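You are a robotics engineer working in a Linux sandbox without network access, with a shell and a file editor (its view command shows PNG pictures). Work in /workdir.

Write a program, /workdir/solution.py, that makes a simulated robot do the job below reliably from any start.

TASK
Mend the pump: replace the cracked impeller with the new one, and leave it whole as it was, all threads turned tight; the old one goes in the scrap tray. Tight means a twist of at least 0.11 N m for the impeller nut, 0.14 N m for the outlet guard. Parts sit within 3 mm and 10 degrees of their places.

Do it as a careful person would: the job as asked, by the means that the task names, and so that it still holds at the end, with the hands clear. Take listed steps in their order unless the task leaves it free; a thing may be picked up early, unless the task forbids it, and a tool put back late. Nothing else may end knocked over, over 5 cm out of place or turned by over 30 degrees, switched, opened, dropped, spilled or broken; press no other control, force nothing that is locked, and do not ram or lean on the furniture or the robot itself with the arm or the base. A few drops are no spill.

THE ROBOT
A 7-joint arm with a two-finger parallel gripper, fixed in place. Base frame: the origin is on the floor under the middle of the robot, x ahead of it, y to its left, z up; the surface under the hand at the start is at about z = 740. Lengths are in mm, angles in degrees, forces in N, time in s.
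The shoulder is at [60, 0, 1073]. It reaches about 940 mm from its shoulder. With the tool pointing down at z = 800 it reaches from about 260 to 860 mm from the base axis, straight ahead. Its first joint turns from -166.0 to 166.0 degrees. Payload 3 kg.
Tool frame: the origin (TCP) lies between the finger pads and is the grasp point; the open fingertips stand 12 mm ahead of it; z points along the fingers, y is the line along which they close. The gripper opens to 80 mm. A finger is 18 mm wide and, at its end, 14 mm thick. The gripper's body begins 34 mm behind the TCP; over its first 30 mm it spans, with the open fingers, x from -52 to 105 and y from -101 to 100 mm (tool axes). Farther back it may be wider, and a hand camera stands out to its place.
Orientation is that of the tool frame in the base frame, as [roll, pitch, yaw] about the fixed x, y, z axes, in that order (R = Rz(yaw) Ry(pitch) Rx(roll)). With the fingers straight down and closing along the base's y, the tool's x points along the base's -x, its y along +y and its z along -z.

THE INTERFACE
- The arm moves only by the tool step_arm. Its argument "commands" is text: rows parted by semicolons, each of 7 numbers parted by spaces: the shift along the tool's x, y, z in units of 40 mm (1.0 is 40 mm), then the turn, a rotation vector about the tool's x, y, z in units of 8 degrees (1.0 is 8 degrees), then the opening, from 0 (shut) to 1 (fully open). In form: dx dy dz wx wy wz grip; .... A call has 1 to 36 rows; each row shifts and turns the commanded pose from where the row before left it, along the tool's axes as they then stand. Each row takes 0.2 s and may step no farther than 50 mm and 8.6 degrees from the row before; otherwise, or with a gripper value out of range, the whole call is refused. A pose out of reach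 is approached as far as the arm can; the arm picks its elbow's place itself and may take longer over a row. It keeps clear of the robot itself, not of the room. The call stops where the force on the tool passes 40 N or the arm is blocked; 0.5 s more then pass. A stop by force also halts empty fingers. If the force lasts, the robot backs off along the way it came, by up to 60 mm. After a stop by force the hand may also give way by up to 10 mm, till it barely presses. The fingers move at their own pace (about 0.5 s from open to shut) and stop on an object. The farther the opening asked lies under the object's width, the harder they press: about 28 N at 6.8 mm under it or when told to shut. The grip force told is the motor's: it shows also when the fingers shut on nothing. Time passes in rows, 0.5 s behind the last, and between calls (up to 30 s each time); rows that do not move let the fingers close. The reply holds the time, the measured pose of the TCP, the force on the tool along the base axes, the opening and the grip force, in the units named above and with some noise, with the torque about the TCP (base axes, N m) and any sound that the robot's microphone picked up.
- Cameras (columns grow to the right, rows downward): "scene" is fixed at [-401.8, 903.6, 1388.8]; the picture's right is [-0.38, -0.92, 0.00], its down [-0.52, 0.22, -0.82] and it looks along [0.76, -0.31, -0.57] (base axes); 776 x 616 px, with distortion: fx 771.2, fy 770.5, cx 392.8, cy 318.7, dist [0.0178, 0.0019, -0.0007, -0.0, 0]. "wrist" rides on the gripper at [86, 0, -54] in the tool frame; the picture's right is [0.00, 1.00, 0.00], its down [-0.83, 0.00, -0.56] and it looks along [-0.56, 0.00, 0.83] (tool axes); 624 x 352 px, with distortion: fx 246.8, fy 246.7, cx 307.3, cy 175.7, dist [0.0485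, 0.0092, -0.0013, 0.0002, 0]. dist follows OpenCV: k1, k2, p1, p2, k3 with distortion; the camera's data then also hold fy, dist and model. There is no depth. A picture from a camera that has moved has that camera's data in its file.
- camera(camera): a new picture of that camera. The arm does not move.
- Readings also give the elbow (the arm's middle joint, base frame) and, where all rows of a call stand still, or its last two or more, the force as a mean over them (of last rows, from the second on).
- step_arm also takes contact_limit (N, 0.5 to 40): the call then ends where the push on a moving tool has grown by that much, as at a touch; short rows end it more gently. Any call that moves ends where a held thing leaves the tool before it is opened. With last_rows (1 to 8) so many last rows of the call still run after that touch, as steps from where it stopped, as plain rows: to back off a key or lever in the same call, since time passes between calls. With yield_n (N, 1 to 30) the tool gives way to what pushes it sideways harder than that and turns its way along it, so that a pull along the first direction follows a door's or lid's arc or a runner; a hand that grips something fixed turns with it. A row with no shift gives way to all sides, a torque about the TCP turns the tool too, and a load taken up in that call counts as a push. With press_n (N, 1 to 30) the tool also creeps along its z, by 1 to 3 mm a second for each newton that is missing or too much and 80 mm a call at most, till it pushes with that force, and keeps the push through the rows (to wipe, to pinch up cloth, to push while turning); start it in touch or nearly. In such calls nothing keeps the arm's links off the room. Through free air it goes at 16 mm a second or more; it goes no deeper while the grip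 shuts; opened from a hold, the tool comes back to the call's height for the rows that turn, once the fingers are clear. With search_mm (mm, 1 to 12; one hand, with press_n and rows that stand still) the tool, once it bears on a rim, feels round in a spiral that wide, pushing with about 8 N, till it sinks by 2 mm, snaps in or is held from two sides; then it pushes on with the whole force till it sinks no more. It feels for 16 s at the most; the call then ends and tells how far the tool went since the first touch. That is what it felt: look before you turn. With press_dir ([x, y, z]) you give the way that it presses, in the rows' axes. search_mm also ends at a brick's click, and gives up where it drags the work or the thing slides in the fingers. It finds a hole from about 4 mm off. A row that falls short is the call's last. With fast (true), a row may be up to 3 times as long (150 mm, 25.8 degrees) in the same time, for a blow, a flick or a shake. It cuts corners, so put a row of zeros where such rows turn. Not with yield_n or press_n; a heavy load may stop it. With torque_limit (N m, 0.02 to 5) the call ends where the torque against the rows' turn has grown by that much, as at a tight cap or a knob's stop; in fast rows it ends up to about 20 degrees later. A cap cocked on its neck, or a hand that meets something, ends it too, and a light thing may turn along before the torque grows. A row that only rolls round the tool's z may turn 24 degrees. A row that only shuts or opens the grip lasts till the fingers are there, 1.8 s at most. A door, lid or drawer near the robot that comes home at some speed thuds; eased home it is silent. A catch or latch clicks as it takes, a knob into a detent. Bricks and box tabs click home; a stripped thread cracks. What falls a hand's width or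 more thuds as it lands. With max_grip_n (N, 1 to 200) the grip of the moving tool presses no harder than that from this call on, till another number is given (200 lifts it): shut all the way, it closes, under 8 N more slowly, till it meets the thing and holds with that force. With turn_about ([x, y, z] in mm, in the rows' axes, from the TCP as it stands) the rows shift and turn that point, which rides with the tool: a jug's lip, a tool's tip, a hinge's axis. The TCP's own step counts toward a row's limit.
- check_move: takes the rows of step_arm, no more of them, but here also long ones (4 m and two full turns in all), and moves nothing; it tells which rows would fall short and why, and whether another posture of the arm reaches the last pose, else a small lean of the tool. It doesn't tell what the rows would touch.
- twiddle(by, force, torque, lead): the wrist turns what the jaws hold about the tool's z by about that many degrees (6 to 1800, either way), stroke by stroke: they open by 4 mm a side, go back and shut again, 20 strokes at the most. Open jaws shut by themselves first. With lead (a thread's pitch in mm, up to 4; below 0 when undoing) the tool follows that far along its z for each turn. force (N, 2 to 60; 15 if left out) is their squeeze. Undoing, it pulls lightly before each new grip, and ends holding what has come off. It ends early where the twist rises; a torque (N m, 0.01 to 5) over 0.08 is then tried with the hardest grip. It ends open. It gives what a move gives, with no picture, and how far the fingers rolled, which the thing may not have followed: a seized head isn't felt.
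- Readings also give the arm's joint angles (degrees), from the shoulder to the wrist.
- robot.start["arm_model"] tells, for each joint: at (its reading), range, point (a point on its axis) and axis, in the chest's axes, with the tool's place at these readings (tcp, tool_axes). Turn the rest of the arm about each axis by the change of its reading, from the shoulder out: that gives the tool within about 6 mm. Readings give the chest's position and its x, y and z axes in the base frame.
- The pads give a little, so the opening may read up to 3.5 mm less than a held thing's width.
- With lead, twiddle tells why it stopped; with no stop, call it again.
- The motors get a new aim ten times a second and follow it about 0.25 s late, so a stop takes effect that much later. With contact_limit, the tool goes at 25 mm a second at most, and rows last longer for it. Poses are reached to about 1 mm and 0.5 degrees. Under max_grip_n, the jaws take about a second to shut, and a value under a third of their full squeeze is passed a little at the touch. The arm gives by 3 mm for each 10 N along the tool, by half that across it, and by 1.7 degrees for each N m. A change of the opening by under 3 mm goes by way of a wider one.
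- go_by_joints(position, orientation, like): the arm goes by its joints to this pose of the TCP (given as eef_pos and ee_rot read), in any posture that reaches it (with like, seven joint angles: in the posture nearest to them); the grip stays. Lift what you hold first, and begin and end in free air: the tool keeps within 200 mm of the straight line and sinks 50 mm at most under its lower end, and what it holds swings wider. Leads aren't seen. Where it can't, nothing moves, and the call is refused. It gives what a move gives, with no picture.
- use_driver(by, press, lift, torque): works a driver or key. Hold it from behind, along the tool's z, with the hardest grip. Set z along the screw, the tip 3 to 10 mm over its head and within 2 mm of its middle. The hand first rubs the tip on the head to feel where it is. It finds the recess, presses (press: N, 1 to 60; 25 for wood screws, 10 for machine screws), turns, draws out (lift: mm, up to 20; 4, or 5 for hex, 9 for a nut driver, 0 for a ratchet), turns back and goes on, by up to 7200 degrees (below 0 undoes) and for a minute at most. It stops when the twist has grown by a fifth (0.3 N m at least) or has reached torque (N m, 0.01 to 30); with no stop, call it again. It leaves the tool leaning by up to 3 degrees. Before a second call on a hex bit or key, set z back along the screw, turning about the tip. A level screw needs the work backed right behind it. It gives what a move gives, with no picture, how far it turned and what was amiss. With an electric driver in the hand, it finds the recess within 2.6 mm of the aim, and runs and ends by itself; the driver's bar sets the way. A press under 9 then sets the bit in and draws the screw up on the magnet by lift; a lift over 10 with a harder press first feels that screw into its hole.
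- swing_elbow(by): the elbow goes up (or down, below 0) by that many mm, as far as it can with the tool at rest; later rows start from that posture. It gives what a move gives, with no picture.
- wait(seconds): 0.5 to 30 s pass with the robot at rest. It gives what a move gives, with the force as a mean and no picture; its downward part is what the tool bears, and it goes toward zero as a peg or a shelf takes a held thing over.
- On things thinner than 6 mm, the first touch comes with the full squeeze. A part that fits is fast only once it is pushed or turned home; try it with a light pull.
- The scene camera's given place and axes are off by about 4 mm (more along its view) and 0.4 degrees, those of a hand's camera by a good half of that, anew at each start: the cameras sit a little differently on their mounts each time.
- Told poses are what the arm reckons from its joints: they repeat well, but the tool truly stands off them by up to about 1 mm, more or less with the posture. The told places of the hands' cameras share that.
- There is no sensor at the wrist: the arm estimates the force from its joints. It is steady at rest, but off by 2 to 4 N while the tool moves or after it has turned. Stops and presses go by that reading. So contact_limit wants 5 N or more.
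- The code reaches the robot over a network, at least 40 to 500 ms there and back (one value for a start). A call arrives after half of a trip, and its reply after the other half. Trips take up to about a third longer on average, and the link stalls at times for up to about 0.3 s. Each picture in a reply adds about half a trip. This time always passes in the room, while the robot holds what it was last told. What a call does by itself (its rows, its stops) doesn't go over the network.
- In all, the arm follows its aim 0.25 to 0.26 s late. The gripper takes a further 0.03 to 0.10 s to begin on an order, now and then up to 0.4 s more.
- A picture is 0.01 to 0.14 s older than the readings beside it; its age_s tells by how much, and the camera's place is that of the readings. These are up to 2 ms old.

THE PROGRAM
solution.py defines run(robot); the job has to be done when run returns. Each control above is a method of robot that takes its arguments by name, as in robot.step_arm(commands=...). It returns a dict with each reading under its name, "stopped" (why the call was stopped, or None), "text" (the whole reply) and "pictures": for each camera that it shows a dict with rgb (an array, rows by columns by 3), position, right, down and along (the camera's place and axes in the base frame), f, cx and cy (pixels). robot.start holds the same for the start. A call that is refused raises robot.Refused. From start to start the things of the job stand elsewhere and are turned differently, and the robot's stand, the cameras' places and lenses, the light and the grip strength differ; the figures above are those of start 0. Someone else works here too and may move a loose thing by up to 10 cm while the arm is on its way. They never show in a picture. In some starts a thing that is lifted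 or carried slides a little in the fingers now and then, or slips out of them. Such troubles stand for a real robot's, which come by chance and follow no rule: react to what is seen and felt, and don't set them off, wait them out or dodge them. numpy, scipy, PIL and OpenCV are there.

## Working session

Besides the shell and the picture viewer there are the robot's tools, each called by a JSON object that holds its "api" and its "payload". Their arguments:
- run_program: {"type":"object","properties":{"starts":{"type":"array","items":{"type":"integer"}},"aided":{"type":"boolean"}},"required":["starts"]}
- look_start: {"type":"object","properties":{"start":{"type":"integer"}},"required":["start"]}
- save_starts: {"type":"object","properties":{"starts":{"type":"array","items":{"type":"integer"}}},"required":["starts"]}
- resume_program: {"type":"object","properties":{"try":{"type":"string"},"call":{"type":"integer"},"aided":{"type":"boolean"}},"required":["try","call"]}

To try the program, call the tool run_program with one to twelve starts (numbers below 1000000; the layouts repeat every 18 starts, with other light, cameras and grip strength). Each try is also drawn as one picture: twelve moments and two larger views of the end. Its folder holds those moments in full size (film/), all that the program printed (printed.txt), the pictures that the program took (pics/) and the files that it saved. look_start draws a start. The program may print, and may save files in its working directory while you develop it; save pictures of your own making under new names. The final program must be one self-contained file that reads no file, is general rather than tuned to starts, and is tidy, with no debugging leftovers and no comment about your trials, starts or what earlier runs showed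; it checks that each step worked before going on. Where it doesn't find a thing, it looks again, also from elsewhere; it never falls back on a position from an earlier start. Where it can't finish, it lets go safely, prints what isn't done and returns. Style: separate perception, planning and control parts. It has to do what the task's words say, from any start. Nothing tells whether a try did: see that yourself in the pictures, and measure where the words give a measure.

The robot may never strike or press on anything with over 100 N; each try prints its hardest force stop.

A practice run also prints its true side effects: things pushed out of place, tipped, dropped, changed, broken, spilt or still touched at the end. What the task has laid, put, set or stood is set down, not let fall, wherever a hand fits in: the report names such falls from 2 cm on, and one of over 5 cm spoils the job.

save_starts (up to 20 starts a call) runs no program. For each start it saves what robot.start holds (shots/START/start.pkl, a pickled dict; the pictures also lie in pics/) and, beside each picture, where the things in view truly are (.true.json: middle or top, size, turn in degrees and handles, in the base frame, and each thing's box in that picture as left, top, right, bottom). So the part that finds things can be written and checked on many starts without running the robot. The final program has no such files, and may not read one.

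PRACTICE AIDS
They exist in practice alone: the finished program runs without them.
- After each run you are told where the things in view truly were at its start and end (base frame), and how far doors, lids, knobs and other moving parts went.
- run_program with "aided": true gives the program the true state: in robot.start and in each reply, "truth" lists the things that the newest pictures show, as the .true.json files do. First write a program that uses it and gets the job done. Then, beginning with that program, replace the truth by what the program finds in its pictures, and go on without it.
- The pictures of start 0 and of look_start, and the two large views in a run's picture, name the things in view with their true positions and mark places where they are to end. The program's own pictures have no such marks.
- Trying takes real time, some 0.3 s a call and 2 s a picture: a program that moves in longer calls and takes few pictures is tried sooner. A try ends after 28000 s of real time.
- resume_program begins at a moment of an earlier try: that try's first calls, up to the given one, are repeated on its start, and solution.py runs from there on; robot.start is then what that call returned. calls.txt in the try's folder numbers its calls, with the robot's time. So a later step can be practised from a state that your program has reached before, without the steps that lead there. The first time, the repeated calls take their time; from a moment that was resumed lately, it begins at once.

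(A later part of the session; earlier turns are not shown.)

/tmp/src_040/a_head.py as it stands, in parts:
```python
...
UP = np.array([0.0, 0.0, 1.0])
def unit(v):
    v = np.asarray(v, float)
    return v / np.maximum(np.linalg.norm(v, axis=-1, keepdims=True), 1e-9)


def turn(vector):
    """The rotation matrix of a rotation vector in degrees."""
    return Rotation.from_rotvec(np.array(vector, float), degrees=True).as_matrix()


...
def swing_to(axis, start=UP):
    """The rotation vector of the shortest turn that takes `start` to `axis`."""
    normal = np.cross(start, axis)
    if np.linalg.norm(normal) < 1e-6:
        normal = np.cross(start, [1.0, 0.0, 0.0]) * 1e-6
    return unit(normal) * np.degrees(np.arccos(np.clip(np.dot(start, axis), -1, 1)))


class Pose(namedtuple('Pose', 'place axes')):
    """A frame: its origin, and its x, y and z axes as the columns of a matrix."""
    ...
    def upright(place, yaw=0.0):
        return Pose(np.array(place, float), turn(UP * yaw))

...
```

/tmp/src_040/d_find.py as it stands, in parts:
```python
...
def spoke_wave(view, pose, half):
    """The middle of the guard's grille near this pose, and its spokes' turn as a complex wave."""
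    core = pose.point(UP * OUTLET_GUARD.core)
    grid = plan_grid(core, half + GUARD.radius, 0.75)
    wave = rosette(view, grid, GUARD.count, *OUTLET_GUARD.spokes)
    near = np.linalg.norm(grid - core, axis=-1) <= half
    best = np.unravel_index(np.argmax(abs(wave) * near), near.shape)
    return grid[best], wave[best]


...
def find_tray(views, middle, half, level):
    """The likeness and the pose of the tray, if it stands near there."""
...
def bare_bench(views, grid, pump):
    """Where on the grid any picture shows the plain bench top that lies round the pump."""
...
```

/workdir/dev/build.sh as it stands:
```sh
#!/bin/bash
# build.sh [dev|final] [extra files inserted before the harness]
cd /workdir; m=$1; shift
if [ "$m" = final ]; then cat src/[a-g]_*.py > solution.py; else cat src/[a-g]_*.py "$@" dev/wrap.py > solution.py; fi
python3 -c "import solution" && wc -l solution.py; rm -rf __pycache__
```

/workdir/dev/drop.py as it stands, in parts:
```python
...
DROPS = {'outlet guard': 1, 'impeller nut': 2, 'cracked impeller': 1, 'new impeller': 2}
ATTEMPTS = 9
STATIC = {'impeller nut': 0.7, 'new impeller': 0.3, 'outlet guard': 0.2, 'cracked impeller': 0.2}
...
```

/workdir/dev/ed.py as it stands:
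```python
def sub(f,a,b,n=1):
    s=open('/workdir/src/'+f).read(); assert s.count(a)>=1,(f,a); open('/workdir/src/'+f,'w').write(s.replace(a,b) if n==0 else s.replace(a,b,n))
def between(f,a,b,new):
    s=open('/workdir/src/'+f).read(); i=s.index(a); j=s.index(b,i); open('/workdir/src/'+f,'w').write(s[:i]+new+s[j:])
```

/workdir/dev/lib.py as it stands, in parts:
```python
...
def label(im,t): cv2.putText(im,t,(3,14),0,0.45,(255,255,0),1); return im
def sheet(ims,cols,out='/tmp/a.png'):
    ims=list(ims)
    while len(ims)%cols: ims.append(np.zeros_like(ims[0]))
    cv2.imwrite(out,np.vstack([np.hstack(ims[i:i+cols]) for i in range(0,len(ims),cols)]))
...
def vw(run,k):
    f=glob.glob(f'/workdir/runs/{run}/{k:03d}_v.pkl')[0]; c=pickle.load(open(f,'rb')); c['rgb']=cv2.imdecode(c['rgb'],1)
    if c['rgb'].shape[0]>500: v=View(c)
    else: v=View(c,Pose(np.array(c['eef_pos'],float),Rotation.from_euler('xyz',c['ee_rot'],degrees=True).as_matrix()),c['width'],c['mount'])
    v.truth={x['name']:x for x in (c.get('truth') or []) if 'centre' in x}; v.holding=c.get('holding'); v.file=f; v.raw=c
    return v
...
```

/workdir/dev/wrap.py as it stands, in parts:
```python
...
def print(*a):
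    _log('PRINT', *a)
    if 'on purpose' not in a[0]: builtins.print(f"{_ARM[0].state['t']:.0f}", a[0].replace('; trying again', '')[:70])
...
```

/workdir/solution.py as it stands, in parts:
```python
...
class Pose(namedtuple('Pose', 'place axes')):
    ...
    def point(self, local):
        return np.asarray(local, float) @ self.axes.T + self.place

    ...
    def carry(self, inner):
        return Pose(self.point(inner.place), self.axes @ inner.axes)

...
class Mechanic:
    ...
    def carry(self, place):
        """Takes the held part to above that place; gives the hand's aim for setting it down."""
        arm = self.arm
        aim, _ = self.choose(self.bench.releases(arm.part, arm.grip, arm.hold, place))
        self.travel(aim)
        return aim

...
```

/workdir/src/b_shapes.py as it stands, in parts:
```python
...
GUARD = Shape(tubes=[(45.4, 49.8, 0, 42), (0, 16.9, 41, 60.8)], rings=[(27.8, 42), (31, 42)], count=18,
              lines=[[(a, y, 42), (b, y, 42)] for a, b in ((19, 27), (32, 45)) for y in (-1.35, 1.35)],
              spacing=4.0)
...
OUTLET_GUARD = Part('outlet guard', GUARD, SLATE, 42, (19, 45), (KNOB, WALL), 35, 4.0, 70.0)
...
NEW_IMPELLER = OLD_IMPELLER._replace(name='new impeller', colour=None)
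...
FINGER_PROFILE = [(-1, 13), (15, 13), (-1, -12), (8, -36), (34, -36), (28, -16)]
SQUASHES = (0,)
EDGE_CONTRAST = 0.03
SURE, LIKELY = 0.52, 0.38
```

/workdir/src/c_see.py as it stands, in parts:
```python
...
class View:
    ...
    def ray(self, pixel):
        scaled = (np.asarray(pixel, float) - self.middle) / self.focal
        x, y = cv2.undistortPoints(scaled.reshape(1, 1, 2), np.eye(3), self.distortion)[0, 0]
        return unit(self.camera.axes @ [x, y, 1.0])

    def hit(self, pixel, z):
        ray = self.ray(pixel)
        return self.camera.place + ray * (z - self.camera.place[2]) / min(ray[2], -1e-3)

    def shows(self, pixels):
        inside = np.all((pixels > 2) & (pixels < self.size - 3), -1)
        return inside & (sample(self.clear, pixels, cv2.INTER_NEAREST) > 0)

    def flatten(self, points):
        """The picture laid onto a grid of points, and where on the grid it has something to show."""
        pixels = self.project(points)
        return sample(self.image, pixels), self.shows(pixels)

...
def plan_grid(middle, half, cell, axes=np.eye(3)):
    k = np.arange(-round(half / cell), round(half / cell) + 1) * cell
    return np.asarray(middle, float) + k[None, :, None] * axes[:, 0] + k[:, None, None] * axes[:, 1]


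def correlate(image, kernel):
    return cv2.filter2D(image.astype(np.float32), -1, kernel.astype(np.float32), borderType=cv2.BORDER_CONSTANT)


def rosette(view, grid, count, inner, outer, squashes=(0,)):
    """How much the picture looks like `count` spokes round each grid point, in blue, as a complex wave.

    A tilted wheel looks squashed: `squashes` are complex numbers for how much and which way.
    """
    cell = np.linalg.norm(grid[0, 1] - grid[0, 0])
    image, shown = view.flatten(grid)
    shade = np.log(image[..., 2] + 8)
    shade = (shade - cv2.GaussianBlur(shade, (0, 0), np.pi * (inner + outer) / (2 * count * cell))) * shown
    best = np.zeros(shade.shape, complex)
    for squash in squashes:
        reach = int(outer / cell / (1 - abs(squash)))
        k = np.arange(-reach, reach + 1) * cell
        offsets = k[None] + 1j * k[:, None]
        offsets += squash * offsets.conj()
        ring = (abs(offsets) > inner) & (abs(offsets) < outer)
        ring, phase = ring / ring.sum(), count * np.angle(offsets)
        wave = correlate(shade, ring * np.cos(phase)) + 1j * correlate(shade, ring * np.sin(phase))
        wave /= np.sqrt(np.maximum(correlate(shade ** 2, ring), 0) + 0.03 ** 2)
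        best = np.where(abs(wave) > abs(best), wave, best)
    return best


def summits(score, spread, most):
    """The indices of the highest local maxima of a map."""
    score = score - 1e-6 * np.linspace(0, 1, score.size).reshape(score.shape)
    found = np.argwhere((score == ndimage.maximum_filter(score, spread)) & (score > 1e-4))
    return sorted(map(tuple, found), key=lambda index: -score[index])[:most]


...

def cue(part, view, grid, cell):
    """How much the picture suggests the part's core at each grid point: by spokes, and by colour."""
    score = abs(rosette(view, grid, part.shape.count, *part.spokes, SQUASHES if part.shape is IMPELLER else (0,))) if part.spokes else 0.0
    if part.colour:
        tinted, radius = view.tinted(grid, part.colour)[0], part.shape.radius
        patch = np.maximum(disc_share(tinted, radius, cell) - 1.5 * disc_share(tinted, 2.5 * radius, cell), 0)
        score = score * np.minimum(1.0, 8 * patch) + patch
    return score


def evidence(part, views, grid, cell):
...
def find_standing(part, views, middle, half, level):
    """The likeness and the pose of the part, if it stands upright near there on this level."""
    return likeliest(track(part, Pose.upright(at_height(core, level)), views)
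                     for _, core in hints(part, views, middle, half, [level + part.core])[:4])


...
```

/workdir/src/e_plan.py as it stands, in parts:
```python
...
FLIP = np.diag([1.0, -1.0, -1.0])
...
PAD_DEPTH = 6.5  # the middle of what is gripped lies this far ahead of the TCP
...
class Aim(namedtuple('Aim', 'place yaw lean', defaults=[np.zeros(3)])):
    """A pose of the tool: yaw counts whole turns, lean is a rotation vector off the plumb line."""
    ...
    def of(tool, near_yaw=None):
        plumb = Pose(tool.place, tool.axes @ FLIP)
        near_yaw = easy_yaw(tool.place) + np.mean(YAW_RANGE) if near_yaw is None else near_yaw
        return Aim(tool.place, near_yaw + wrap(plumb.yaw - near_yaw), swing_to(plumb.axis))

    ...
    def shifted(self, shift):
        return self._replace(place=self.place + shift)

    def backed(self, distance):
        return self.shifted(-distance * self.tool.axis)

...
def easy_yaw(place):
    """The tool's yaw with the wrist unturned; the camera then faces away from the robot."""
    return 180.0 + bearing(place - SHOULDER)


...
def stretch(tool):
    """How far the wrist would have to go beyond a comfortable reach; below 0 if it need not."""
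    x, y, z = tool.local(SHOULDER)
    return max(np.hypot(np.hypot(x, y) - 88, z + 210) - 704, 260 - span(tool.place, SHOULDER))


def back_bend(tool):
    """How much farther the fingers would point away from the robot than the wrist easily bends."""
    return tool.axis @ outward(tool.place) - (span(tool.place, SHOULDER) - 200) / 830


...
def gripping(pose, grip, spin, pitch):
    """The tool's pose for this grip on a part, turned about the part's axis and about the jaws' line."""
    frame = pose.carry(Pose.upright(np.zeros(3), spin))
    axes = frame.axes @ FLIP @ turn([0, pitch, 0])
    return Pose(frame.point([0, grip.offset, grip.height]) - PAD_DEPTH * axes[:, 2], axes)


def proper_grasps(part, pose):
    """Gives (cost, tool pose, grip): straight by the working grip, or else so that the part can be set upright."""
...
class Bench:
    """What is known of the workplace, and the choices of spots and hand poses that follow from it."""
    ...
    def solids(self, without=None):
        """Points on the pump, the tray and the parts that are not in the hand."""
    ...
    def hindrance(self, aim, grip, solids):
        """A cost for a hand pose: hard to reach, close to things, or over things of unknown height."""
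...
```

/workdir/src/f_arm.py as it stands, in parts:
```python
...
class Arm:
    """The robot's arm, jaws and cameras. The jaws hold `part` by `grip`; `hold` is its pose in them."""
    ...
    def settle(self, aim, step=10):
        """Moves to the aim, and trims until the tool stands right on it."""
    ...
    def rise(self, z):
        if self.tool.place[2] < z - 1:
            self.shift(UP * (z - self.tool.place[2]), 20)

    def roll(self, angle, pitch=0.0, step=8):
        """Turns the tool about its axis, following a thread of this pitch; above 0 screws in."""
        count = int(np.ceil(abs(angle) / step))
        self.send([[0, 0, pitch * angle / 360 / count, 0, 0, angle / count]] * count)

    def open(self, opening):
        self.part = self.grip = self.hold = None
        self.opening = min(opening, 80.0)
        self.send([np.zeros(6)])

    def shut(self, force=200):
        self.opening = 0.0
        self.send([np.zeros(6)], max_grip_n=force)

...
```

```bash
cd /workdir; cat > /tmp/e.py <<'EOF'
exec(open('/workdir/dev/ed.py').read())
between('c_see.py', 'def rosette(', 'def summits', '''def rosettes(view, grid, counts, inner, outer):
    """For each count: how much the picture looks like so many spokes round each grid point (complex)."""
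    cell = np.linalg.norm(grid[0, 1] - grid[0, 0])
    image, shown = view.flatten(grid)
    shade = np.log(image[..., 2] + 8)
    shade = (shade - cv2.GaussianBlur(shade, (0, 0), np.pi * (inner + outer) / (2 * counts[0] * cell))) * shown
    k = np.arange(-int(outer / cell), int(outer / cell) + 1) * cell
    offsets = k[None] + 1j * k[:, None]
    ring = (abs(offsets) > inner) & (abs(offsets) < outer)
    ring, phases = ring / ring.sum(), np.multiply.outer(counts, np.angle(offsets))
    waves = [correlate(shade, ring * np.cos(phase)) + 1j * correlate(shade, ring * np.sin(phase)) for phase in phases]
    return waves / np.sqrt(np.maximum(correlate(shade ** 2, ring), 0) + 0.03 ** 2)


''')
between('c_see.py', 'def cue(', '    if part.colour:', '''def cue(part, view, grid, cell):
    """How much the picture suggests the part's core at each grid point: by spokes, and by colour.

    A straight line passes for any even number of spokes, so the neighbouring numbers count against.
    """
    score = 0.0
    if part.spokes:
        right, fewer, more = abs(rosettes(view, grid, part.shape.count + np.array([0, -2, 2]), *part.spokes))
        score = np.maximum(right - 0.35 * (fewer + more), 0)
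''')
sub('d_find.py', "    wave = rosette(view, grid, GUARD.count, *OUTLET_GUARD.spokes)", "    wave, = rosettes(view, grid, [GUARD.count], *OUTLET_GUARD.spokes)")
sub('b_shapes.py', "SQUASHES = (0,)\n", "")
EOF
python3 /tmp/e.py
cat >> dev/lib.py <<'EOF'
def bench_of(run):
    import re
    L=open(f'/workdir/runs/{run}/log.txt').read()
    m=re.search(r'gauge_pump.*?<\[\s*(\S+)\s+(\S+)\s+([\d.]+)\s*\] tilt \S+ yaw (\S+)> #(\d+)',L); k=int(m[5])
    pump=Pose.upright([float(m[i]) for i in (1,2,3)],float(m[4])); V=[vw(run,k+i) for i in (1,2,3)]
    grid=plan_grid(pump.place,450,3); level=pump.place[2]
    b=Bench(pump,find_tray(V,pump.place,450,level)[1],find_standing(NEW_IMPELLER,V,pump.place,450,level)[1],grid,bare_bench(V+[vw(run,k+4)],grid,pump))
    return b,V
EOF
cat > /tmp/t.py <<'EOF'
exec(open('/workdir/dev/lib.py').read())
b,V=bench_of('041_start15')
print(b.pump.place,b.tray.place,b.parts[NEW_IMPELLER].place)
for foot,mid in (([501.2,522.2,790.1],[482,545,790.1]),([453.8,554.4,789.8],[484,549,789.8]),([450.8,553.4,790],[481,553,790])):
    pose=Pose(np.array(foot),turn(swing_to(unit(np.subtract(mid,foot))))); b.parts[OUTLET_GUARD]=pose
    S=b.solids(); out=[]; st=b.strange
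    for cost,tool,grip in proper_grasps(OUTLET_GUARD,pose):
        if cost>700: continue
        aim=Aim.of(tool); b.strange=st; h=b.hindrance(aim,grip,S); b.strange=st[:,:0]; h0=b.hindrance(aim,grip,S)
        out.append((cost+h,cost,h0,h-h0,grip.width,np.linalg.norm(aim.lean),aim.twist,stretch(aim.backed(50).tool),back_bend(tool)))
    b.strange=st; out=np.array(sorted(out)); print(out[:2]); print(out[out[:,1]<290][:3]); print()
im=np.dstack([b.familiar*120+b.bare*100]*3).astype(np.uint8)
for p in b.strange[0]:
    u=((p-b.grid[0,0])[:2]/b.cell).astype(int); im[u[1],u[0]]=(0,0,255)
u=((np.array([484,548])-b.grid[0,0,:2])/b.cell).astype(int); cv2.circle(im,tuple(int(a) for a in u),16,(0,255,0),1)
cv2.imwrite('/tmp/a.png',cv2.resize(im[::-1],None,fx=2,fy=2,interpolation=0))
EOF
python3 /tmp/t.py; python3 dev/test_pump.py 2>&1 | tail -3
```

```text
[289.4 643.6 740. ] [ 80.23 800.76 740.  ] [413.17 451.53 740.  ]
[[ 488.97  443.11   11.05   34.8     4.4    46.85  -96.43 -182.38   -0.27]
 [ 490.23  442.32   12.11   35.8     4.4    46.   -100.68 -154.74   -0.39]]
[[1221.57  101.5  1077.87   42.2    34.     35.3    72.82  -80.3    -0.59]
 [1419.35   92.35 1276.2    50.8    34.     39.12   72.4   -70.57   -0.61]
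 [1438.99  112.12 1260.87   66.     34.     26.     75.97  -59.95   -0.7 ]]

[[ 466.69  456.62    5.08    5.      4.4    56.23   99.82 -187.39   -0.01]
 [ 467.75  449.33   13.22    5.2     4.4    53.08  101.12 -191.97   -0.01]]
[[1273.86   91.52 1072.35  110.     34.     42.98  -56.82   -5.46   -0.82]
 [1283.66   91.52 1074.34  117.8    34.     42.98  123.18   -5.46   -0.82]
 [1334.63   93.96 1146.27   94.4    34.     52.88  -51.18   -0.43   -0.79]]

[[ 454.54  450.      4.54    0.      4.4    50.    -53.25 -229.89   -0.06]
 [ 455.49  450.63    4.86    0.      4.4    50.62  -48.65 -207.76   -0.15]]
[[1520.88   98.35 1322.12  100.4    34.     50.31  140.27  -17.71   -0.73]
 [1577.16   94.18 1374.38  108.6    34.     45.98  -43.78    0.51   -0.82]
 [1596.53   94.18 1377.15  125.2    34.     45.98  136.22    0.51   -0.82]]

[(0, 0.63, 4), (1, 0.64, 1), (2, 0.66, 3), (3, 0.56, 11), (4, 0.66, 13), (5, 0.67, 6), (6, 0.63, 5), (7, 0.68, 11), (8, 0.66, 6), (9, 0.6, 8), (10, 0.66, 6), (11, 0.61, 18), (12, 0.71, 4), (13, 0.7, 4), (14, 0.66, 4), (15, 0.67, 9), (16, 0.68, 7), (17, 0.68, 2), (18, 0.61, 6), (19, 0.69, 7), (20, 0.61, 8), (21, 0.69, 8), (22, 0.7, 3), (23, 0.63, 5), (24, 0.7, 3), (25, 0.7, 7), (26, 0.66, 11), (27, 0.68, 11), (28, 0.65, 6), (29, 0.63, 16), (30, 0.66, 14), (31, 0.68, 1), (32, 0.57, 9), (33, 0.61, 3), (34, 0.67, 9), (35, 0.69, 5), (40, 0.69, 4), (44, 0.67, 4)]
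```

View /tmp/a.png

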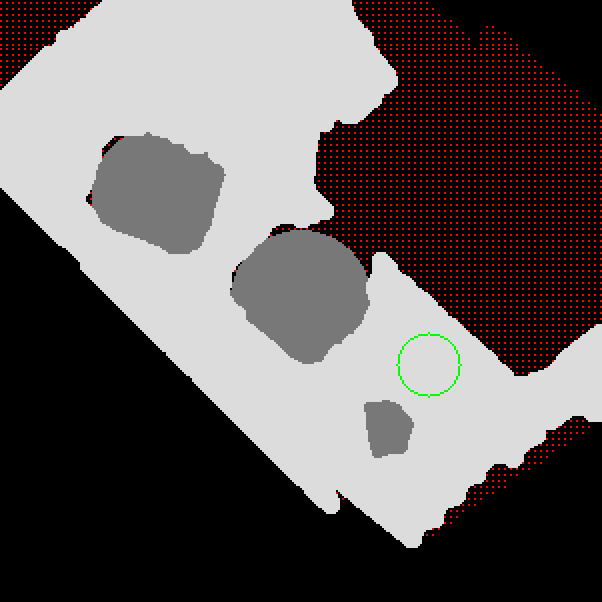

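```bash
cd /workdir; cat > /tmp/e.py <<'EOF'
exec(open('/workdir/dev/ed.py').read())
between('e_plan.py', 'def gripping(', 'def proper_grasps', '''def gripping(pose, grip, spin, pitch):
    """The tool's pose for this grip on a part, turned about the part's axis and about the jaws' line.

    Pitched fingers reach lower with one corner, so they take the part a little higher up.
    """
    frame = pose.carry(Pose.upright(np.zeros(3), spin))
    axes = frame.axes @ FLIP @ turn([0, pitch, 0])
    height = grip.height + 4.5 * abs(np.sin(np.radians(pitch)))
    return Pose(frame.point([0, grip.offset, height]) - PAD_DEPTH * axes[:, 2], axes)


''')
EOF
python3 /tmp/e.py; python3 /tmp/t.py | grep -v '^$' | awk 'NR==2||NR==7||NR==12'; dev/build.sh final; awk 'length>120{print FILENAME": "FNR": "length}' src/*.py
python3 - <<'EOF'
import ast,re,collections
s=open('/workdir/solution.py').read(); t=ast.parse(s)
names=[n.name for n in ast.walk(t) if isinstance(n,(ast.FunctionDef,ast.ClassDef))]+[x.id for n in t.body if isinstance(n,ast.Assign) for g in n.targets for x in ast.walk(g) if isinstance(x,ast.Name)]+[a.asname or a.name for n in t.body if isinstance(n,(ast.Import,ast.ImportFrom)) for a in n.names]
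print([n for n in names if len(re.findall(r'\b'+n+r'\b',s))<2])
for f in ast.walk(t):
    if isinstance(f,ast.FunctionDef):
        st={x.id for x in ast.walk(f) if isinstance(x,ast.Name) and isinstance(x.ctx,ast.Store)}|{a.arg for a in f.args.args}; ld={x.id for x in ast.walk(f) if isinstance(x,ast.Name) and isinstance(x.ctx,ast.Load)}
        if st-ld-{'_','self'}: print(f.name,st-ld-{'_','self'})
EOF
```

```text
[[ 120.48  100.27    3.41   16.8    34.     38.87   69.39 -110.31   -0.46]
[[ 167.61  110.58    2.23   54.8    34.     41.5   -52.19  -96.19   -0.48]
[[182.26 110.92   1.94  69.4   34.    41.91 -43.16 -66.14  -0.58]
1512 solution.py
['hit']
```

{"api": "run_program", "payload": {"starts": [108,109,110,111,112,113,114,115,116,117,118,119]}}

```text
start 108: the program ran to its end; ended at 768 s after 478 calls; force stops 0; side effects: none; picture: runs/042_start108/film.png
truly, at the start (base frame, mm): new impeller middle [458.0, 517.0, 752.0], turned -13.0 degrees; impeller nut middle [290.0, 644.0, 839.0], turned -45.0 degrees; outlet guard middle [290.0, 644.0, 840.0], turned -45.0 degrees; cracked impeller middle [290.0, 644.0, 819.0], turned -45.0 degrees; scrap tray top [159.0, 834.0, 744.0], turned -44.0 degrees; blue plug middle [493.0, 272.0, 747.0], turned 17.0 degrees; green plug middle [526.0, 304.0, 747.0], turned 17.0 degrees; red plug middle [558.0, 337.0, 747.0], turned 17.0 degrees; yellow plug middle [591.0, 369.0, 747.0], turned 17.0 degrees
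truly, at the end (base frame, mm): new impeller middle [290.0, 644.0, 819.0], turned 14.0 degrees; impeller nut middle [290.0, 644.0, 839.0], turned 59.0 degrees; outlet guard middle [290.0, 644.0, 840.0], turned -10.0 degrees; cracked impeller middle [158.0, 837.0, 756.0], turned -49.0 degrees; scrap tray top [159.0, 834.0, 744.0], turned -44.0 degrees; pump unit leaflet middle [487.0, 783.0, 873.0], turned -51.0 degrees; scrap tray middle [159.0, 834.0, 755.0], turned -44.0 degrees
The pump is mended.

start 109: the program ran to its end; ended at 704 s after 489 calls; force stops 0; side effects: none; picture: runs/042_start109/film.png
truly, at the start (base frame, mm): new impeller middle [277.0, 501.0, 752.0], turned -128.0 degrees; impeller nut middle [290.0, 644.0, 839.0], turned -45.0 degrees; outlet guard middle [290.0, 644.0, 840.0], turned -45.0 degrees; cracked impeller middle [290.0, 644.0, 819.0], turned -45.0 degrees; scrap tray top [102.0, 764.0, 744.0], turned -54.0 degrees; blue plug middle [493.0, 272.0, 747.0], turned 17.0 degrees; green plug middle [526.0, 304.0, 747.0], turned 17.0 degrees; red plug middle [558.0, 337.0, 747.0], turned 17.0 degrees; yellow plug middle [591.0, 369.0, 747.0], turned 17.0 degrees
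truly, at the end (base frame, mm): new impeller middle [290.0, 644.0, 819.0], turned -105.0 degrees; impeller nut middle [290.0, 644.0, 839.0], turned 62.0 degrees; outlet guard middle [290.0, 644.0, 840.0], turned -20.0 degrees; cracked impeller middle [100.0, 763.0, 756.0], turned -20.0 degrees; scrap tray top [102.0, 764.0, 744.0], turned -54.0 degrees; pump unit leaflet middle [473.0, 805.0, 873.0], turned -47.0 degrees; scrap tray middle [102.0, 764.0, 755.0], turned -54.0 degrees
The pump is mended.

start 110: the program ran to its end; ended at 700 s after 466 calls; force stops 0; side effects: none; picture: runs/042_start110/film.png
truly, at the start (base frame, mm): new impeller middle [522.0, 410.0, 752.0], turned 89.0 degrees; impeller nut middle [431.0, 573.0, 839.0], turned -45.0 degrees; outlet guard middle [431.0, 573.0, 840.0], turned -45.0 degrees; cracked impeller middle [431.0, 573.0, 819.0], turned -45.0 degrees; scrap tray top [205.0, 668.0, 744.0], turned -27.0 degrees
truly, at the end (base frame, mm): new impeller middle [431.0, 573.0, 819.0], turned 75.0 degrees; impeller nut middle [431.0, 573.0, 839.0], turned 35.0 degrees; outlet guard middle [431.0, 573.0, 840.0], turned -23.0 degrees; cracked impeller middle [205.0, 666.0, 756.0], turned -40.0 degrees; scrap tray top [205.0, 668.0, 744.0], turned -27.0 degrees; pump unit leaflet middle [672.0, 699.0, 873.0], turned -45.0 degrees; scrap tray middle [205.0, 668.0, 755.0], turned -27.0 degrees
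The pump is mended.

start 111: the program ran to its end; ended at 859 s after 466 calls; force stops 0; side effects: none; picture: runs/042_start111/film.png
truly, at the start (base frame, mm): new impeller middle [586.0, 529.0, 752.0], turned -29.0 degrees; impeller nut middle [431.0, 573.0, 839.0], turned -45.0 degrees; outlet guard middle [431.0, 573.0, 840.0], turned -45.0 degrees; cracked impeller middle [431.0, 573.0, 819.0], turned -45.0 degrees; scrap tray top [239.0, 629.0, 744.0], turned -35.0 degrees; blue plug middle [635.0, 201.0, 747.0], turned 17.0 degrees; green plug middle [667.0, 233.0, 747.0], turned 17.0 degrees
truly, at the end (base frame, mm): new impeller middle [432.0, 573.0, 819.0], turned -105.0 degrees; impeller nut middle [431.0, 573.0, 839.0], turned 61.0 degrees; outlet guard middle [431.0, 573.0, 840.0], turned -13.0 degrees; cracked impeller middle [240.0, 629.0, 756.0], turned -30.0 degrees; scrap tray top [239.0, 629.0, 744.0], turned -35.0 degrees; scrap tray middle [239.0, 629.0, 755.0], turned -35.0 degrees; pump unit leaflet middle [558.0, 840.0, 873.0], turned -53.0 degrees; yellow plug middle [732.0, 298.0, 747.0], turned 17.0 degrees; red plug middle [700.0, 266.0, 747.0], turned 17.0 degrees
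The pump is mended.

start 112: the program ran to its end; ended at 739 s after 481 calls; force stops 0; side effects: none; picture: runs/042_start112/film.png
truly, at the start (base frame, mm): new impeller middle [300.0, 536.0, 752.0], turned 163.0 degrees; impeller nut middle [219.0, 644.0, 839.0], turned -45.0 degrees; outlet guard middle [219.0, 644.0, 840.0], turned -45.0 degrees; cracked impeller middle [219.0, 644.0, 819.0], turned -45.0 degrees; scrap tray top [42.0, 708.0, 744.0], turned -13.0 degrees; blue plug middle [422.0, 272.0, 747.0], turned 17.0 degrees; green plug middle [455.0, 304.0, 747.0], turned 17.0 degrees; red plug middle [487.0, 337.0, 747.0], turned 17.0 degrees; yellow plug middle [520.0, 369.0, 747.0], turned 17.0 degrees
truly, at the end (base frame, mm): new impeller middle [219.0, 644.0, 819.0], turned 135.0 degrees; impeller nut middle [219.0, 644.0, 839.0], turned 67.0 degrees; outlet guard middle [219.0, 644.0, 840.0], turned -24.0 degrees; cracked impeller middle [42.0, 707.0, 756.0], turned 31.0 degrees; scrap tray top [42.0, 708.0, 744.0], turned -13.0 degrees; scrap tray middle [42.0, 708.0, 755.0], turned -13.0 degrees; pump unit leaflet middle [425.0, 886.0, 873.0], turned -44.0 degrees; yellow plug middle [520.0, 369.0, 747.0], turned 17.0 degrees
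The pump is mended.

start 113: the program ran to its end; ended at 734 s after 505 calls; force stops 0; side effects: none; picture: runs/042_start113/film.png
truly, at the start (base frame, mm): new impeller middle [550.0, 592.0, 752.0], turned -37.0 degrees; impeller nut middle [360.0, 714.0, 839.0], turned -45.0 degrees; outlet guard middle [360.0, 714.0, 840.0], turned -45.0 degrees; cracked impeller middle [360.0, 714.0, 819.0], turned -45.0 degrees; scrap tray top [180.0, 797.0, 744.0], turned -33.0 degrees
truly, at the end (base frame, mm): new impeller middle [360.0, 714.0, 819.0], turned -45.0 degrees; impeller nut middle [360.0, 714.0, 839.0], turned 68.0 degrees; outlet guard middle [360.0, 714.0, 840.0], turned -22.0 degrees; cracked impeller middle [182.0, 793.0, 756.0], turned 0.0 degrees; scrap tray top [180.0, 797.0, 744.0], turned -33.0 degrees; scrap tray middle [180.0, 797.0, 755.0], turned -33.0 degrees; pump unit leaflet middle [505.0, 988.0, 873.0], turned -33.0 degrees
The pump is mended.

start 114: the program ran to its end; ended at 773 s after 509 calls; force stops 0; side effects: none; picture: runs/042_start114/film.png
truly, at the start (base frame, mm): new impeller middle [610.0, 364.0, 752.0], turned 107.0 degrees; impeller nut middle [396.0, 537.0, 839.0], turned -45.0 degrees; outlet guard middle [396.0, 537.0, 840.0], turned -45.0 degrees; cracked impeller middle [396.0, 537.0, 819.0], turned -45.0 degrees; scrap tray top [222.0, 676.0, 744.0], turned -21.0 degrees; blue plug middle [599.0, 166.0, 747.0], turned 17.0 degrees
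truly, at the end (base frame, mm): new impeller middle [396.0, 537.0, 819.0], turned -167.0 degrees; impeller nut middle [396.0, 537.0, 839.0], turned 24.0 degrees; outlet guard middle [396.0, 537.0, 840.0], turned -22.0 degrees; cracked impeller middle [222.0, 672.0, 756.0], turned -38.0 degrees; scrap tray top [222.0, 676.0, 744.0], turned -21.0 degrees; scrap tray middle [222.0, 676.0, 755.0], turned -21.0 degrees; pump unit leaflet middle [554.0, 801.0, 873.0], turned -32.0 degrees
The pump is mended.

start 115: the program ran to its end; ended at 747 s after 502 calls; force stops 0; side effects: none; picture: runs/042_start115/film.png
truly, at the start (base frame, mm): new impeller middle [391.0, 386.0, 752.0], turned 7.0 degrees; outlet guard middle [290.0, 502.0, 840.0], turned -45.0 degrees; cracked impeller middle [290.0, 502.0, 819.0], turned -45.0 degrees; scrap tray top [111.0, 578.0, 744.0], turned -56.0 degrees; scrap tray middle [111.0, 578.0, 755.0], turned -56.0 degrees
truly, at the end (base frame, mm): new impeller middle [290.0, 502.0, 819.0], turned -46.0 degrees; impeller nut middle [290.0, 502.0, 839.0], turned 63.0 degrees; outlet guard middle [290.0, 502.0, 840.0], turned 20.0 degrees; scrap tray middle [111.0, 578.0, 755.0], turned -56.0 degrees; pump unit leaflet middle [522.0, 649.0, 873.0], turned -50.0 degrees
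the outlet guard slipped out of the fingers; trying again
The pump is mended.

start 116: the program ran to its end; ended at 806 s after 498 calls; force stops 0; side effects: none; picture: runs/042_start116/film.png
truly, at the start (base frame, mm): new impeller middle [378.0, 500.0, 752.0], turned 100.0 degrees; impeller nut middle [255.0, 608.0, 839.0], turned -45.0 degrees; outlet guard middle [255.0, 608.0, 840.0], turned -45.0 degrees; cracked impeller middle [255.0, 608.0, 819.0], turned -45.0 degrees; scrap tray top [113.0, 819.0, 744.0], turned -6.0 degrees
truly, at the end (base frame, mm): new impeller middle [255.0, 608.0, 819.0], turned 75.0 degrees; impeller nut middle [255.0, 608.0, 839.0], turned 177.0 degrees; outlet guard middle [255.0, 608.0, 840.0], turned -18.0 degrees; cracked impeller middle [113.0, 816.0, 756.0], turned -69.0 degrees; scrap tray top [113.0, 819.0, 744.0], turned -6.0 degrees; pump unit leaflet middle [476.0, 805.0, 873.0], turned -49.0 degrees; scrap tray middle [113.0, 819.0, 755.0], turned -6.0 degrees; yellow plug middle [555.0, 334.0, 747.0], turned 17.0 degrees
The pump is mended.

start 117: the program ran to its end; ended at 722 s after 496 calls; force stops 0; side effects: none; picture: runs/042_start117/film.png
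truly, at the start (base frame, mm): new impeller middle [586.0, 527.0, 752.0], turned -128.0 degrees; impeller nut middle [467.0, 608.0, 839.0], turned -45.0 degrees; outlet guard middle [467.0, 608.0, 840.0], turned -45.0 degrees; cracked impeller middle [467.0, 608.0, 819.0], turned -45.0 degrees; scrap tray top [271.0, 784.0, 744.0], turned -41.0 degrees
truly, at the end (base frame, mm): new impeller middle [467.0, 608.0, 819.0], turned 135.0 degrees; impeller nut middle [467.0, 608.0, 839.0], turned 40.0 degrees; outlet guard middle [467.0, 608.0, 840.0], turned -13.0 degrees; cracked impeller middle [271.0, 782.0, 756.0], turned -50.0 degrees; scrap tray top [271.0, 784.0, 744.0], turned -41.0 degrees; pump unit leaflet middle [574.0, 852.0, 873.0], turned -31.0 degrees; scrap tray middle [271.0, 784.0, 755.0], turned -41.0 degrees; yellow plug middle [767.0, 334.0, 747.0], turned 17.0 degrees
The pump is mended.

start 118: the program ran to its end; ended at 829 s after 541 calls; force stops 0; side effects: none; picture: runs/042_start118/film.png
truly, at the start (base frame, mm): new impeller middle [521.0, 385.0, 752.0], turned -47.0 degrees; impeller nut middle [361.0, 502.0, 839.0], turned -45.0 degrees; outlet guard middle [361.0, 502.0, 840.0], turned -45.0 degrees; cracked impeller middle [361.0, 502.0, 819.0], turned -45.0 degrees; scrap tray top [170.0, 686.0, 744.0], turned -11.0 degrees
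truly, at the end (base frame, mm): new impeller middle [360.0, 502.0, 819.0], turned -45.0 degrees; impeller nut middle [361.0, 502.0, 839.0], turned 127.0 degrees; outlet guard middle [361.0, 502.0, 840.0], turned -11.0 degrees; cracked impeller middle [169.0, 687.0, 756.0], turned -80.0 degrees; scrap tray top [170.0, 686.0, 744.0], turned -11.0 degrees; pump unit leaflet middle [572.0, 694.0, 873.0], turned -48.0 degrees; scrap tray middle [170.0, 686.0, 755.0], turned -11.0 degrees
the impeller nut slipped out of the fingers; trying again
The pump is mended.

start 119: the program ran to its end; ended at 738 s after 510 calls; force stops 0; side effects: none; picture: runs/042_start119/film.png
truly, at the start (base frame, mm): new impeller middle [498.0, 230.0, 752.0], turned -19.0 degrees; impeller nut middle [325.0, 467.0, 839.0], turned -45.0 degrees; outlet guard middle [325.0, 467.0, 840.0], turned -45.0 degrees; cracked impeller middle [325.0, 467.0, 819.0], turned -45.0 degrees; scrap tray top [103.0, 574.0, 744.0], turned -59.0 degrees; blue plug middle [529.0, 95.0, 747.0], turned 17.0 degrees; green plug middle [561.0, 127.0, 747.0], turned 17.0 degrees; red plug middle [594.0, 160.0, 747.0], turned 17.0 degrees; yellow plug middle [626.0, 192.0, 747.0], turned 17.0 degrees
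truly, at the end (base frame, mm): new impeller middle [326.0, 467.0, 819.0], turned 74.0 degrees; impeller nut middle [325.0, 467.0, 839.0], turned 61.0 degrees; outlet guard middle [325.0, 467.0, 840.0], turned -9.0 degrees; cracked impeller middle [103.0, 573.0, 756.0], turned -19.0 degrees; scrap tray top [103.0, 574.0, 744.0], turned -59.0 degrees; pump unit leaflet middle [495.0, 621.0, 873.0], turned -35.0 degrees; scrap tray middle [103.0, 574.0, 755.0], turned -59.0 degrees
The pump is mended.
```

```bash
cd /workdir; ls runs/042_start116 runs/042_start116/pics | head -20; tail -5 runs/042_start116/printed.txt | cut -c1-400; wc -l runs/042_start116/calls.txt; sed -n '300,304p' runs/042_start116/calls.txt | cut -c1-300; grep -h "stands_fast\|widths" runs/034_start29/log.txt | cut -c1-260 | sed -n '9,40p' | grep widths
```

```text
runs/042_start116:
calls.txt
film
film.png
pics
printed.txt
solution.py

runs/042_start116/pics:
000_scene.json
000_scene.png
000_wrist.json
000_wrist.png
001_scene.json
001_scene.png
002_wrist.json
002_wrist.png
013_wrist.json
013_wrist.png
022_wrist.json
The pump is mended.
498 runs/042_start116/calls.txt
300 490.4 s step_arm
301 491.4 s step_arm
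302 492.3 s step_arm
303 493.2 s step_arm
304 494.1 s step_arm
  588.5 widths [22.5, 22.5, 22.5, 22.5, 22.5, 22.5] [-0.3, -0.36, -0.37, -0.35, -0.39, -0.41] 23.1 TRUE [325.0, 467.0] [834.0, 848.0] yaw 87.0 tilt 0
  611.2 widths [23.0, 23.0, 23.0, 23.0, 23.0, 23.0] [-0.21, -0.26, -0.23, -0.27, -0.33, -0.42] 22.0 TRUE [325.0, 467.0] [833.0, 847.0] yaw 167.0 tilt 0
  635.0 widths [22.8, 22.8, 22.8, 22.8, 22.8, 22.8] [-0.44, -0.4, -0.45, -0.47, -0.48, -0.48] 22.5 TRUE [325.0, 467.0] [832.0, 846.0] yaw -113.0 tilt 0
  657.8 widths [23.0, 22.5, 22.2, 22.8, 23.0, 23.0] [-0.39, -0.39, -0.2, 0.01, -0.15, -0.33] 22.2 TRUE [325.0, 467.0] [832.0, 846.0] yaw 63.0 tilt 0
  677.1 widths [23.0, 22.5, 22.2, 22.5, 23.0, 23.0] [-0.4, -0.39, -0.22, 0.0, -0.1, -0.1] 24.1 TRUE [325.0, 467.0] [832.0, 846.0] yaw 61.0 tilt 0
  741.1 widths [34.2] [-0.37] 24.3 TRUE [325.0, 467.0] [813.0, 874.0] yaw -93.0 tilt 0
  757.6 widths [34.0] [-0.48] 22.5 TRUE [325.0, 467.0] [811.0, 871.0] yaw 13.0 tilt 0
  776.7 widths [34.2] [-0.22] 21.0 TRUE [325.0, 467.0] [810.0, 871.0] yaw -20.0 tilt 0
  792.3 widths [34.0] [-0.12] 22.6 TRUE [325.0, 467.0] [810.0, 871.0] yaw -20.0 tilt 0
```

View /workdir/runs/042_start115/film.png

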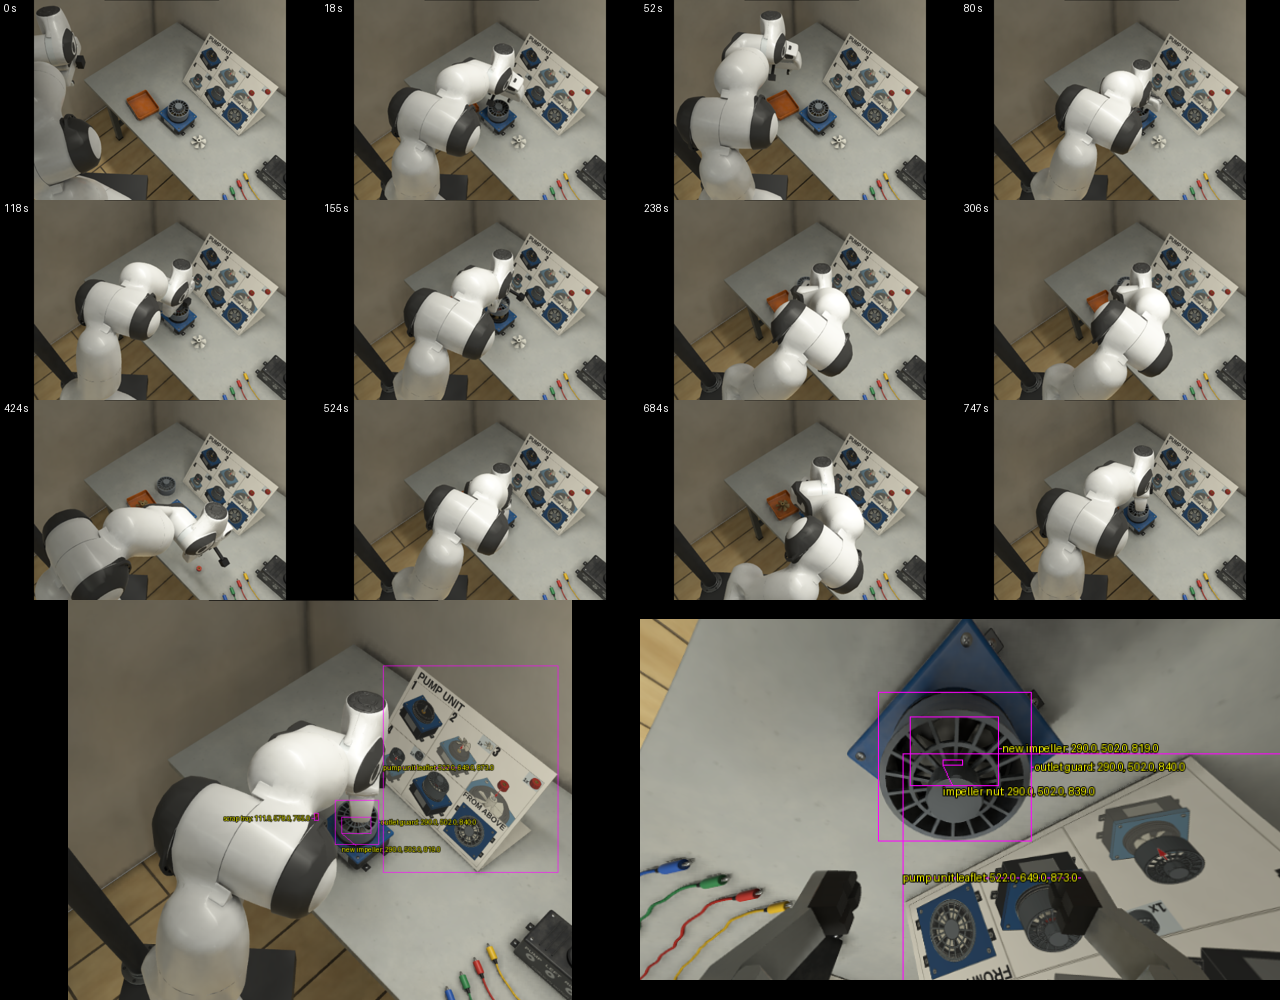

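```bash
cd /workdir; python3 - <<'EOF'
import glob,re
for d in sorted(glob.glob('runs/034_start*')):
    L=open(d+'/log.txt').read().split('\n'); out=d[-2:]
    for name in ('impeller nut','outlet guard'):
        i=max(k for k,l in enumerate(L) if f'present {name}' in l)
        y0=float(re.search(r'yaw (\S+) tilt \S+$',L[i])[1])
        ys=[];
        for l in L[i:]:
            if 'measure_height' in l: break
            if 'widths' in l: ys.append(float(re.search(r'yaw (\S+)',l)[1]))
        tot=0; p=y0
        for y in ys:
            s=(p-y+20)%360-20; tot+=s; p=y
        out+=f' | {name[-5:]} on {y0:5.0f} end {ys[-1]:5.0f} total {tot:5.0f} n{len(ys)}'
    print(out)
EOF
```

```text
29 | r nut on    46 end    61 total  2145 n9 | guard on   161 end   -20 total   541 n4
30 | r nut on    42 end    65 total  2137 n9 | guard on   127 end   -53 total   540 n4
31 | r nut on    35 end    55 total  2140 n9 | guard on    84 end   -99 total   543 n4
32 | r nut on  -159 end  -146 total  2147 n9 | guard on   168 end   -13 total   541 n4
33 | r nut on    44 end    63 total  2141 n9 | guard on  -160 end    20 total   540 n5
34 | r nut on    42 end    57 total  2145 n9 | guard on   165 end   -16 total   541 n4
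35 | r nut on    42 end    59 total  2143 n9 | guard on   169 end   -11 total   540 n4
36 | r nut on    45 end    60 total  2145 n9 | guard on   171 end    -9 total   540 n4
37 | r nut on    46 end    62 total  2144 n9 | guard on   161 end   -20 total   541 n4
38 | r nut on    48 end    63 total  2145 n9 | guard on   158 end   -22 total   540 n4
39 | r nut on    50 end    65 total  2145 n9 | guard on   168 end   -13 total   541 n4
40 | r nut on    45 end    64 total  2141 n9 | guard on   167 end   -14 total   541 n4
```

```bash
cd /workdir; for s in 108 109 110 111 112 113 114 115 116 117 118 119; do grep camera runs/042_start$s/calls.txt | awk -v s=$s '{if($1-p>35) o=o" "p"->"$1"("$1-p")"; p=$1} END{print s,o}'; done; cp solution.py /tmp/solution_042.py; cat > solution.py <<'EOF'
def run(robot):
    for x in robot.camera(camera='wrist')['truth']:
        if x['name'] == 'impeller nut' and 'centre' in x:
            print(x['centre'], x['yaw'], x['tilt'])
EOF
```

```text
108  91->152(61) 267->389(122)
109  94->167(73) 289->413(124)
110  81->154(73) 268->388(120)
111  88->156(68) 260->381(121)
112  85->140(55) 266->394(128)
113  95->173(78) 299->426(127)
114  87->161(74) 297->425(128)
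115  110->182(72) 289->417(128)
116  88->163(75) 284->425(141)
117  86->167(81) 278->404(126)
118  82->161(79) 325->453(128)
119  104->186(82) 295->426(131)
```

{"api": "resume_program", "payload": {"try": "042_start116", "call": 284, "aided": true}}

```text
start 116: the program ran to its end; ended at 465 s after 1 calls; force stops 0; side effects: pump nut is still touched; picture: runs/043_start116/film.png
truly, at the start (base frame, mm): new impeller middle [378.0, 500.0, 752.0], turned 100.0 degrees; impeller nut middle [255.0, 608.0, 839.0], turned -45.0 degrees; outlet guard middle [255.0, 608.0, 840.0], turned -45.0 degrees; cracked impeller middle [255.0, 608.0, 819.0], turned -45.0 degrees; scrap tray top [113.0, 819.0, 744.0], turned -6.0 degrees
truly, at the end (base frame, mm): new impeller middle [255.0, 608.0, 819.0], turned 75.0 degrees; impeller nut middle [253.0, 604.0, 862.0], turned 53.0 degrees; outlet guard middle [48.0, 668.0, 770.0], turned 23.0 degrees; cracked impeller middle [113.0, 816.0, 756.0], turned -69.0 degrees; scrap tray top [113.0, 819.0, 744.0], turned -6.0 degrees; scrap tray middle [113.0, 819.0, 755.0], turned -6.0 degrees; pump unit leaflet middle [476.0, 805.0, 873.0], turned -49.0 degrees; red plug middle [523.0, 301.0, 747.0], turned 17.0 degrees; yellow plug middle [555.0, 334.0, 747.0], turned 17.0 degrees; green plug middle [490.0, 269.0, 747.0], turned 17.0 degrees; blue plug middle [458.0, 236.0, 747.0], turned 17.0 degrees
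[254.0, 604.0, 862.0] 53.0 1
```

{"api": "resume_program", "payload": {"try": "042_start118", "call": 325, "aided": true}}

```text
start 118: the program ran to its end; ended at 511 s after 1 calls; force stops 0; side effects: pump nut is still touched; picture: runs/044_start118/film.png
truly, at the start (base frame, mm): new impeller middle [521.0, 385.0, 752.0], turned -47.0 degrees; impeller nut middle [361.0, 502.0, 839.0], turned -45.0 degrees; outlet guard middle [361.0, 502.0, 840.0], turned -45.0 degrees; cracked impeller middle [361.0, 502.0, 819.0], turned -45.0 degrees; scrap tray top [170.0, 686.0, 744.0], turned -11.0 degrees
truly, at the end (base frame, mm): new impeller middle [360.0, 502.0, 819.0], turned -45.0 degrees; impeller nut middle [359.0, 501.0, 865.0], turned 114.0 degrees; outlet guard middle [442.0, 292.0, 770.0], turned -40.0 degrees; cracked impeller middle [169.0, 687.0, 756.0], turned -80.0 degrees; scrap tray top [170.0, 686.0, 744.0], turned -11.0 degrees; pump unit leaflet middle [572.0, 694.0, 873.0], turned -48.0 degrees; scrap tray middle [170.0, 686.0, 755.0], turned -11.0 degrees; red plug middle [629.0, 195.0, 747.0], turned 17.0 degrees; green plug middle [596.0, 163.0, 747.0], turned 17.0 degrees; blue plug middle [564.0, 130.0, 747.0], turned 17.0 degrees
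[359.0, 501.0, 865.0] 114.0 1
```

```bash
cd /workdir; cp /tmp/solution_042.py solution.py
```

```text
(no output)
```

```bash
cd /workdir; cat > /tmp/probe.py <<'EOF'


def run(robot):
    arm = Arm(robot)
    def show(tag):
        for x in robot.camera(camera='wrist')['truth']:
            if x['name'] == 'impeller nut' and 'centre' in x:
                print(tag, x['centre'], x['yaw'], x['foot_top_z'])
    show('before')
    arm.open(40)
    arm.settle(arm.aim.shifted(-45 * UP)._replace(yaw=easy_yaw(arm.tool.place) + 90))
    arm.shut(26)
    out = []
    for k in range(14):
        arm.roll(8); out.append((arm.width, arm.state['wrist_torque'][2]))
    print('on', out); show('after 112 deg')
    out = []
    for k in range(5):
        arm.roll(-8); out.append((arm.width, arm.state['wrist_torque'][2]))
    print('back', out); show('back 40')
    arm.open(40); arm.rise(900)
EOF
cat src/[a-g]_*.py /tmp/probe.py > solution.py
```

```text
(no output)
```

{"api": "resume_program", "payload": {"try": "042_start116", "call": 425, "aided": true}}

```text
start 116: the program ran to its end; ended at 723 s after 32 calls; force stops 0; side effects: none; picture: runs/045_start116/film.png
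truly, at the start (base frame, mm): new impeller middle [378.0, 500.0, 752.0], turned 100.0 degrees; impeller nut middle [255.0, 608.0, 839.0], turned -45.0 degrees; outlet guard middle [255.0, 608.0, 840.0], turned -45.0 degrees; cracked impeller middle [255.0, 608.0, 819.0], turned -45.0 degrees; scrap tray top [113.0, 819.0, 744.0], turned -6.0 degrees
truly, at the end (base frame, mm): new impeller middle [255.0, 608.0, 819.0], turned 75.0 degrees; impeller nut middle [255.0, 608.0, 839.0], turned 177.0 degrees; outlet guard middle [48.0, 668.0, 770.0], turned 23.0 degrees; cracked impeller middle [113.0, 816.0, 756.0], turned -69.0 degrees; scrap tray top [113.0, 819.0, 744.0], turned -6.0 degrees; scrap tray middle [113.0, 819.0, 755.0], turned -6.0 degrees; pump unit leaflet middle [476.0, 805.0, 873.0], turned -49.0 degrees; yellow plug middle [555.0, 334.0, 747.0], turned 17.0 degrees
before [255.0, 608.0, 839.0] 177.0 [832.0, 846.0]
on [(23.0, 0.04), (22.5, -0.15), (22.3, 0.13), (23.0, 0.29), (23.1, 0.22), (22.8, 0.0), (22.3, -0.15), (22.5, 0.0), (23.1, 0.14), (23.0, 0.14), (22.5, 0.19), (22.3, 0.3), (22.8, 0.25), (23.1, 0.28)]
after 112 deg [255.0, 608.0, 839.0] 176.0 [832.0, 846.0]
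back [(22.7, 0.11), (22.1, 0.21), (22.4, -0.12), (23.0, 0.01), (23.0, -0.12)]
back 40 [255.0, 608.0, 839.0] 177.0 [832.0, 846.0]
```

```bash
cd /workdir; cp /tmp/solution_042.py solution.py
```

```text
(no output)
```

```bash
cd /workdir; cat > /tmp/e.py <<'EOF'
exec(open('/workdir/dev/ed.py').read())
between('c_see.py', '    def hit(self', '    def shows(self', '')
EOF
python3 /tmp/e.py; grep -n "\.ray(\|def ray" src/*.py; sed -i 's/^ATTEMPTS = 9/ATTEMPTS = 6/' dev/drop.py
```

```text
src/c_see.py:55:    def ray(self, pixel):
```

```bash
cd /workdir; cat > /tmp/e.py <<'EOF'
exec(open('/workdir/dev/ed.py').read())
between('c_see.py', '    def ray(self', '    def shows(self', '')
EOF
python3 /tmp/e.py; grep -n "\.hit(\|\.ray(" src/*.py dev/wrap.py dev/drop.py; dev/build.sh dev dev/drop.py
```

```text
1629 solution.py
```

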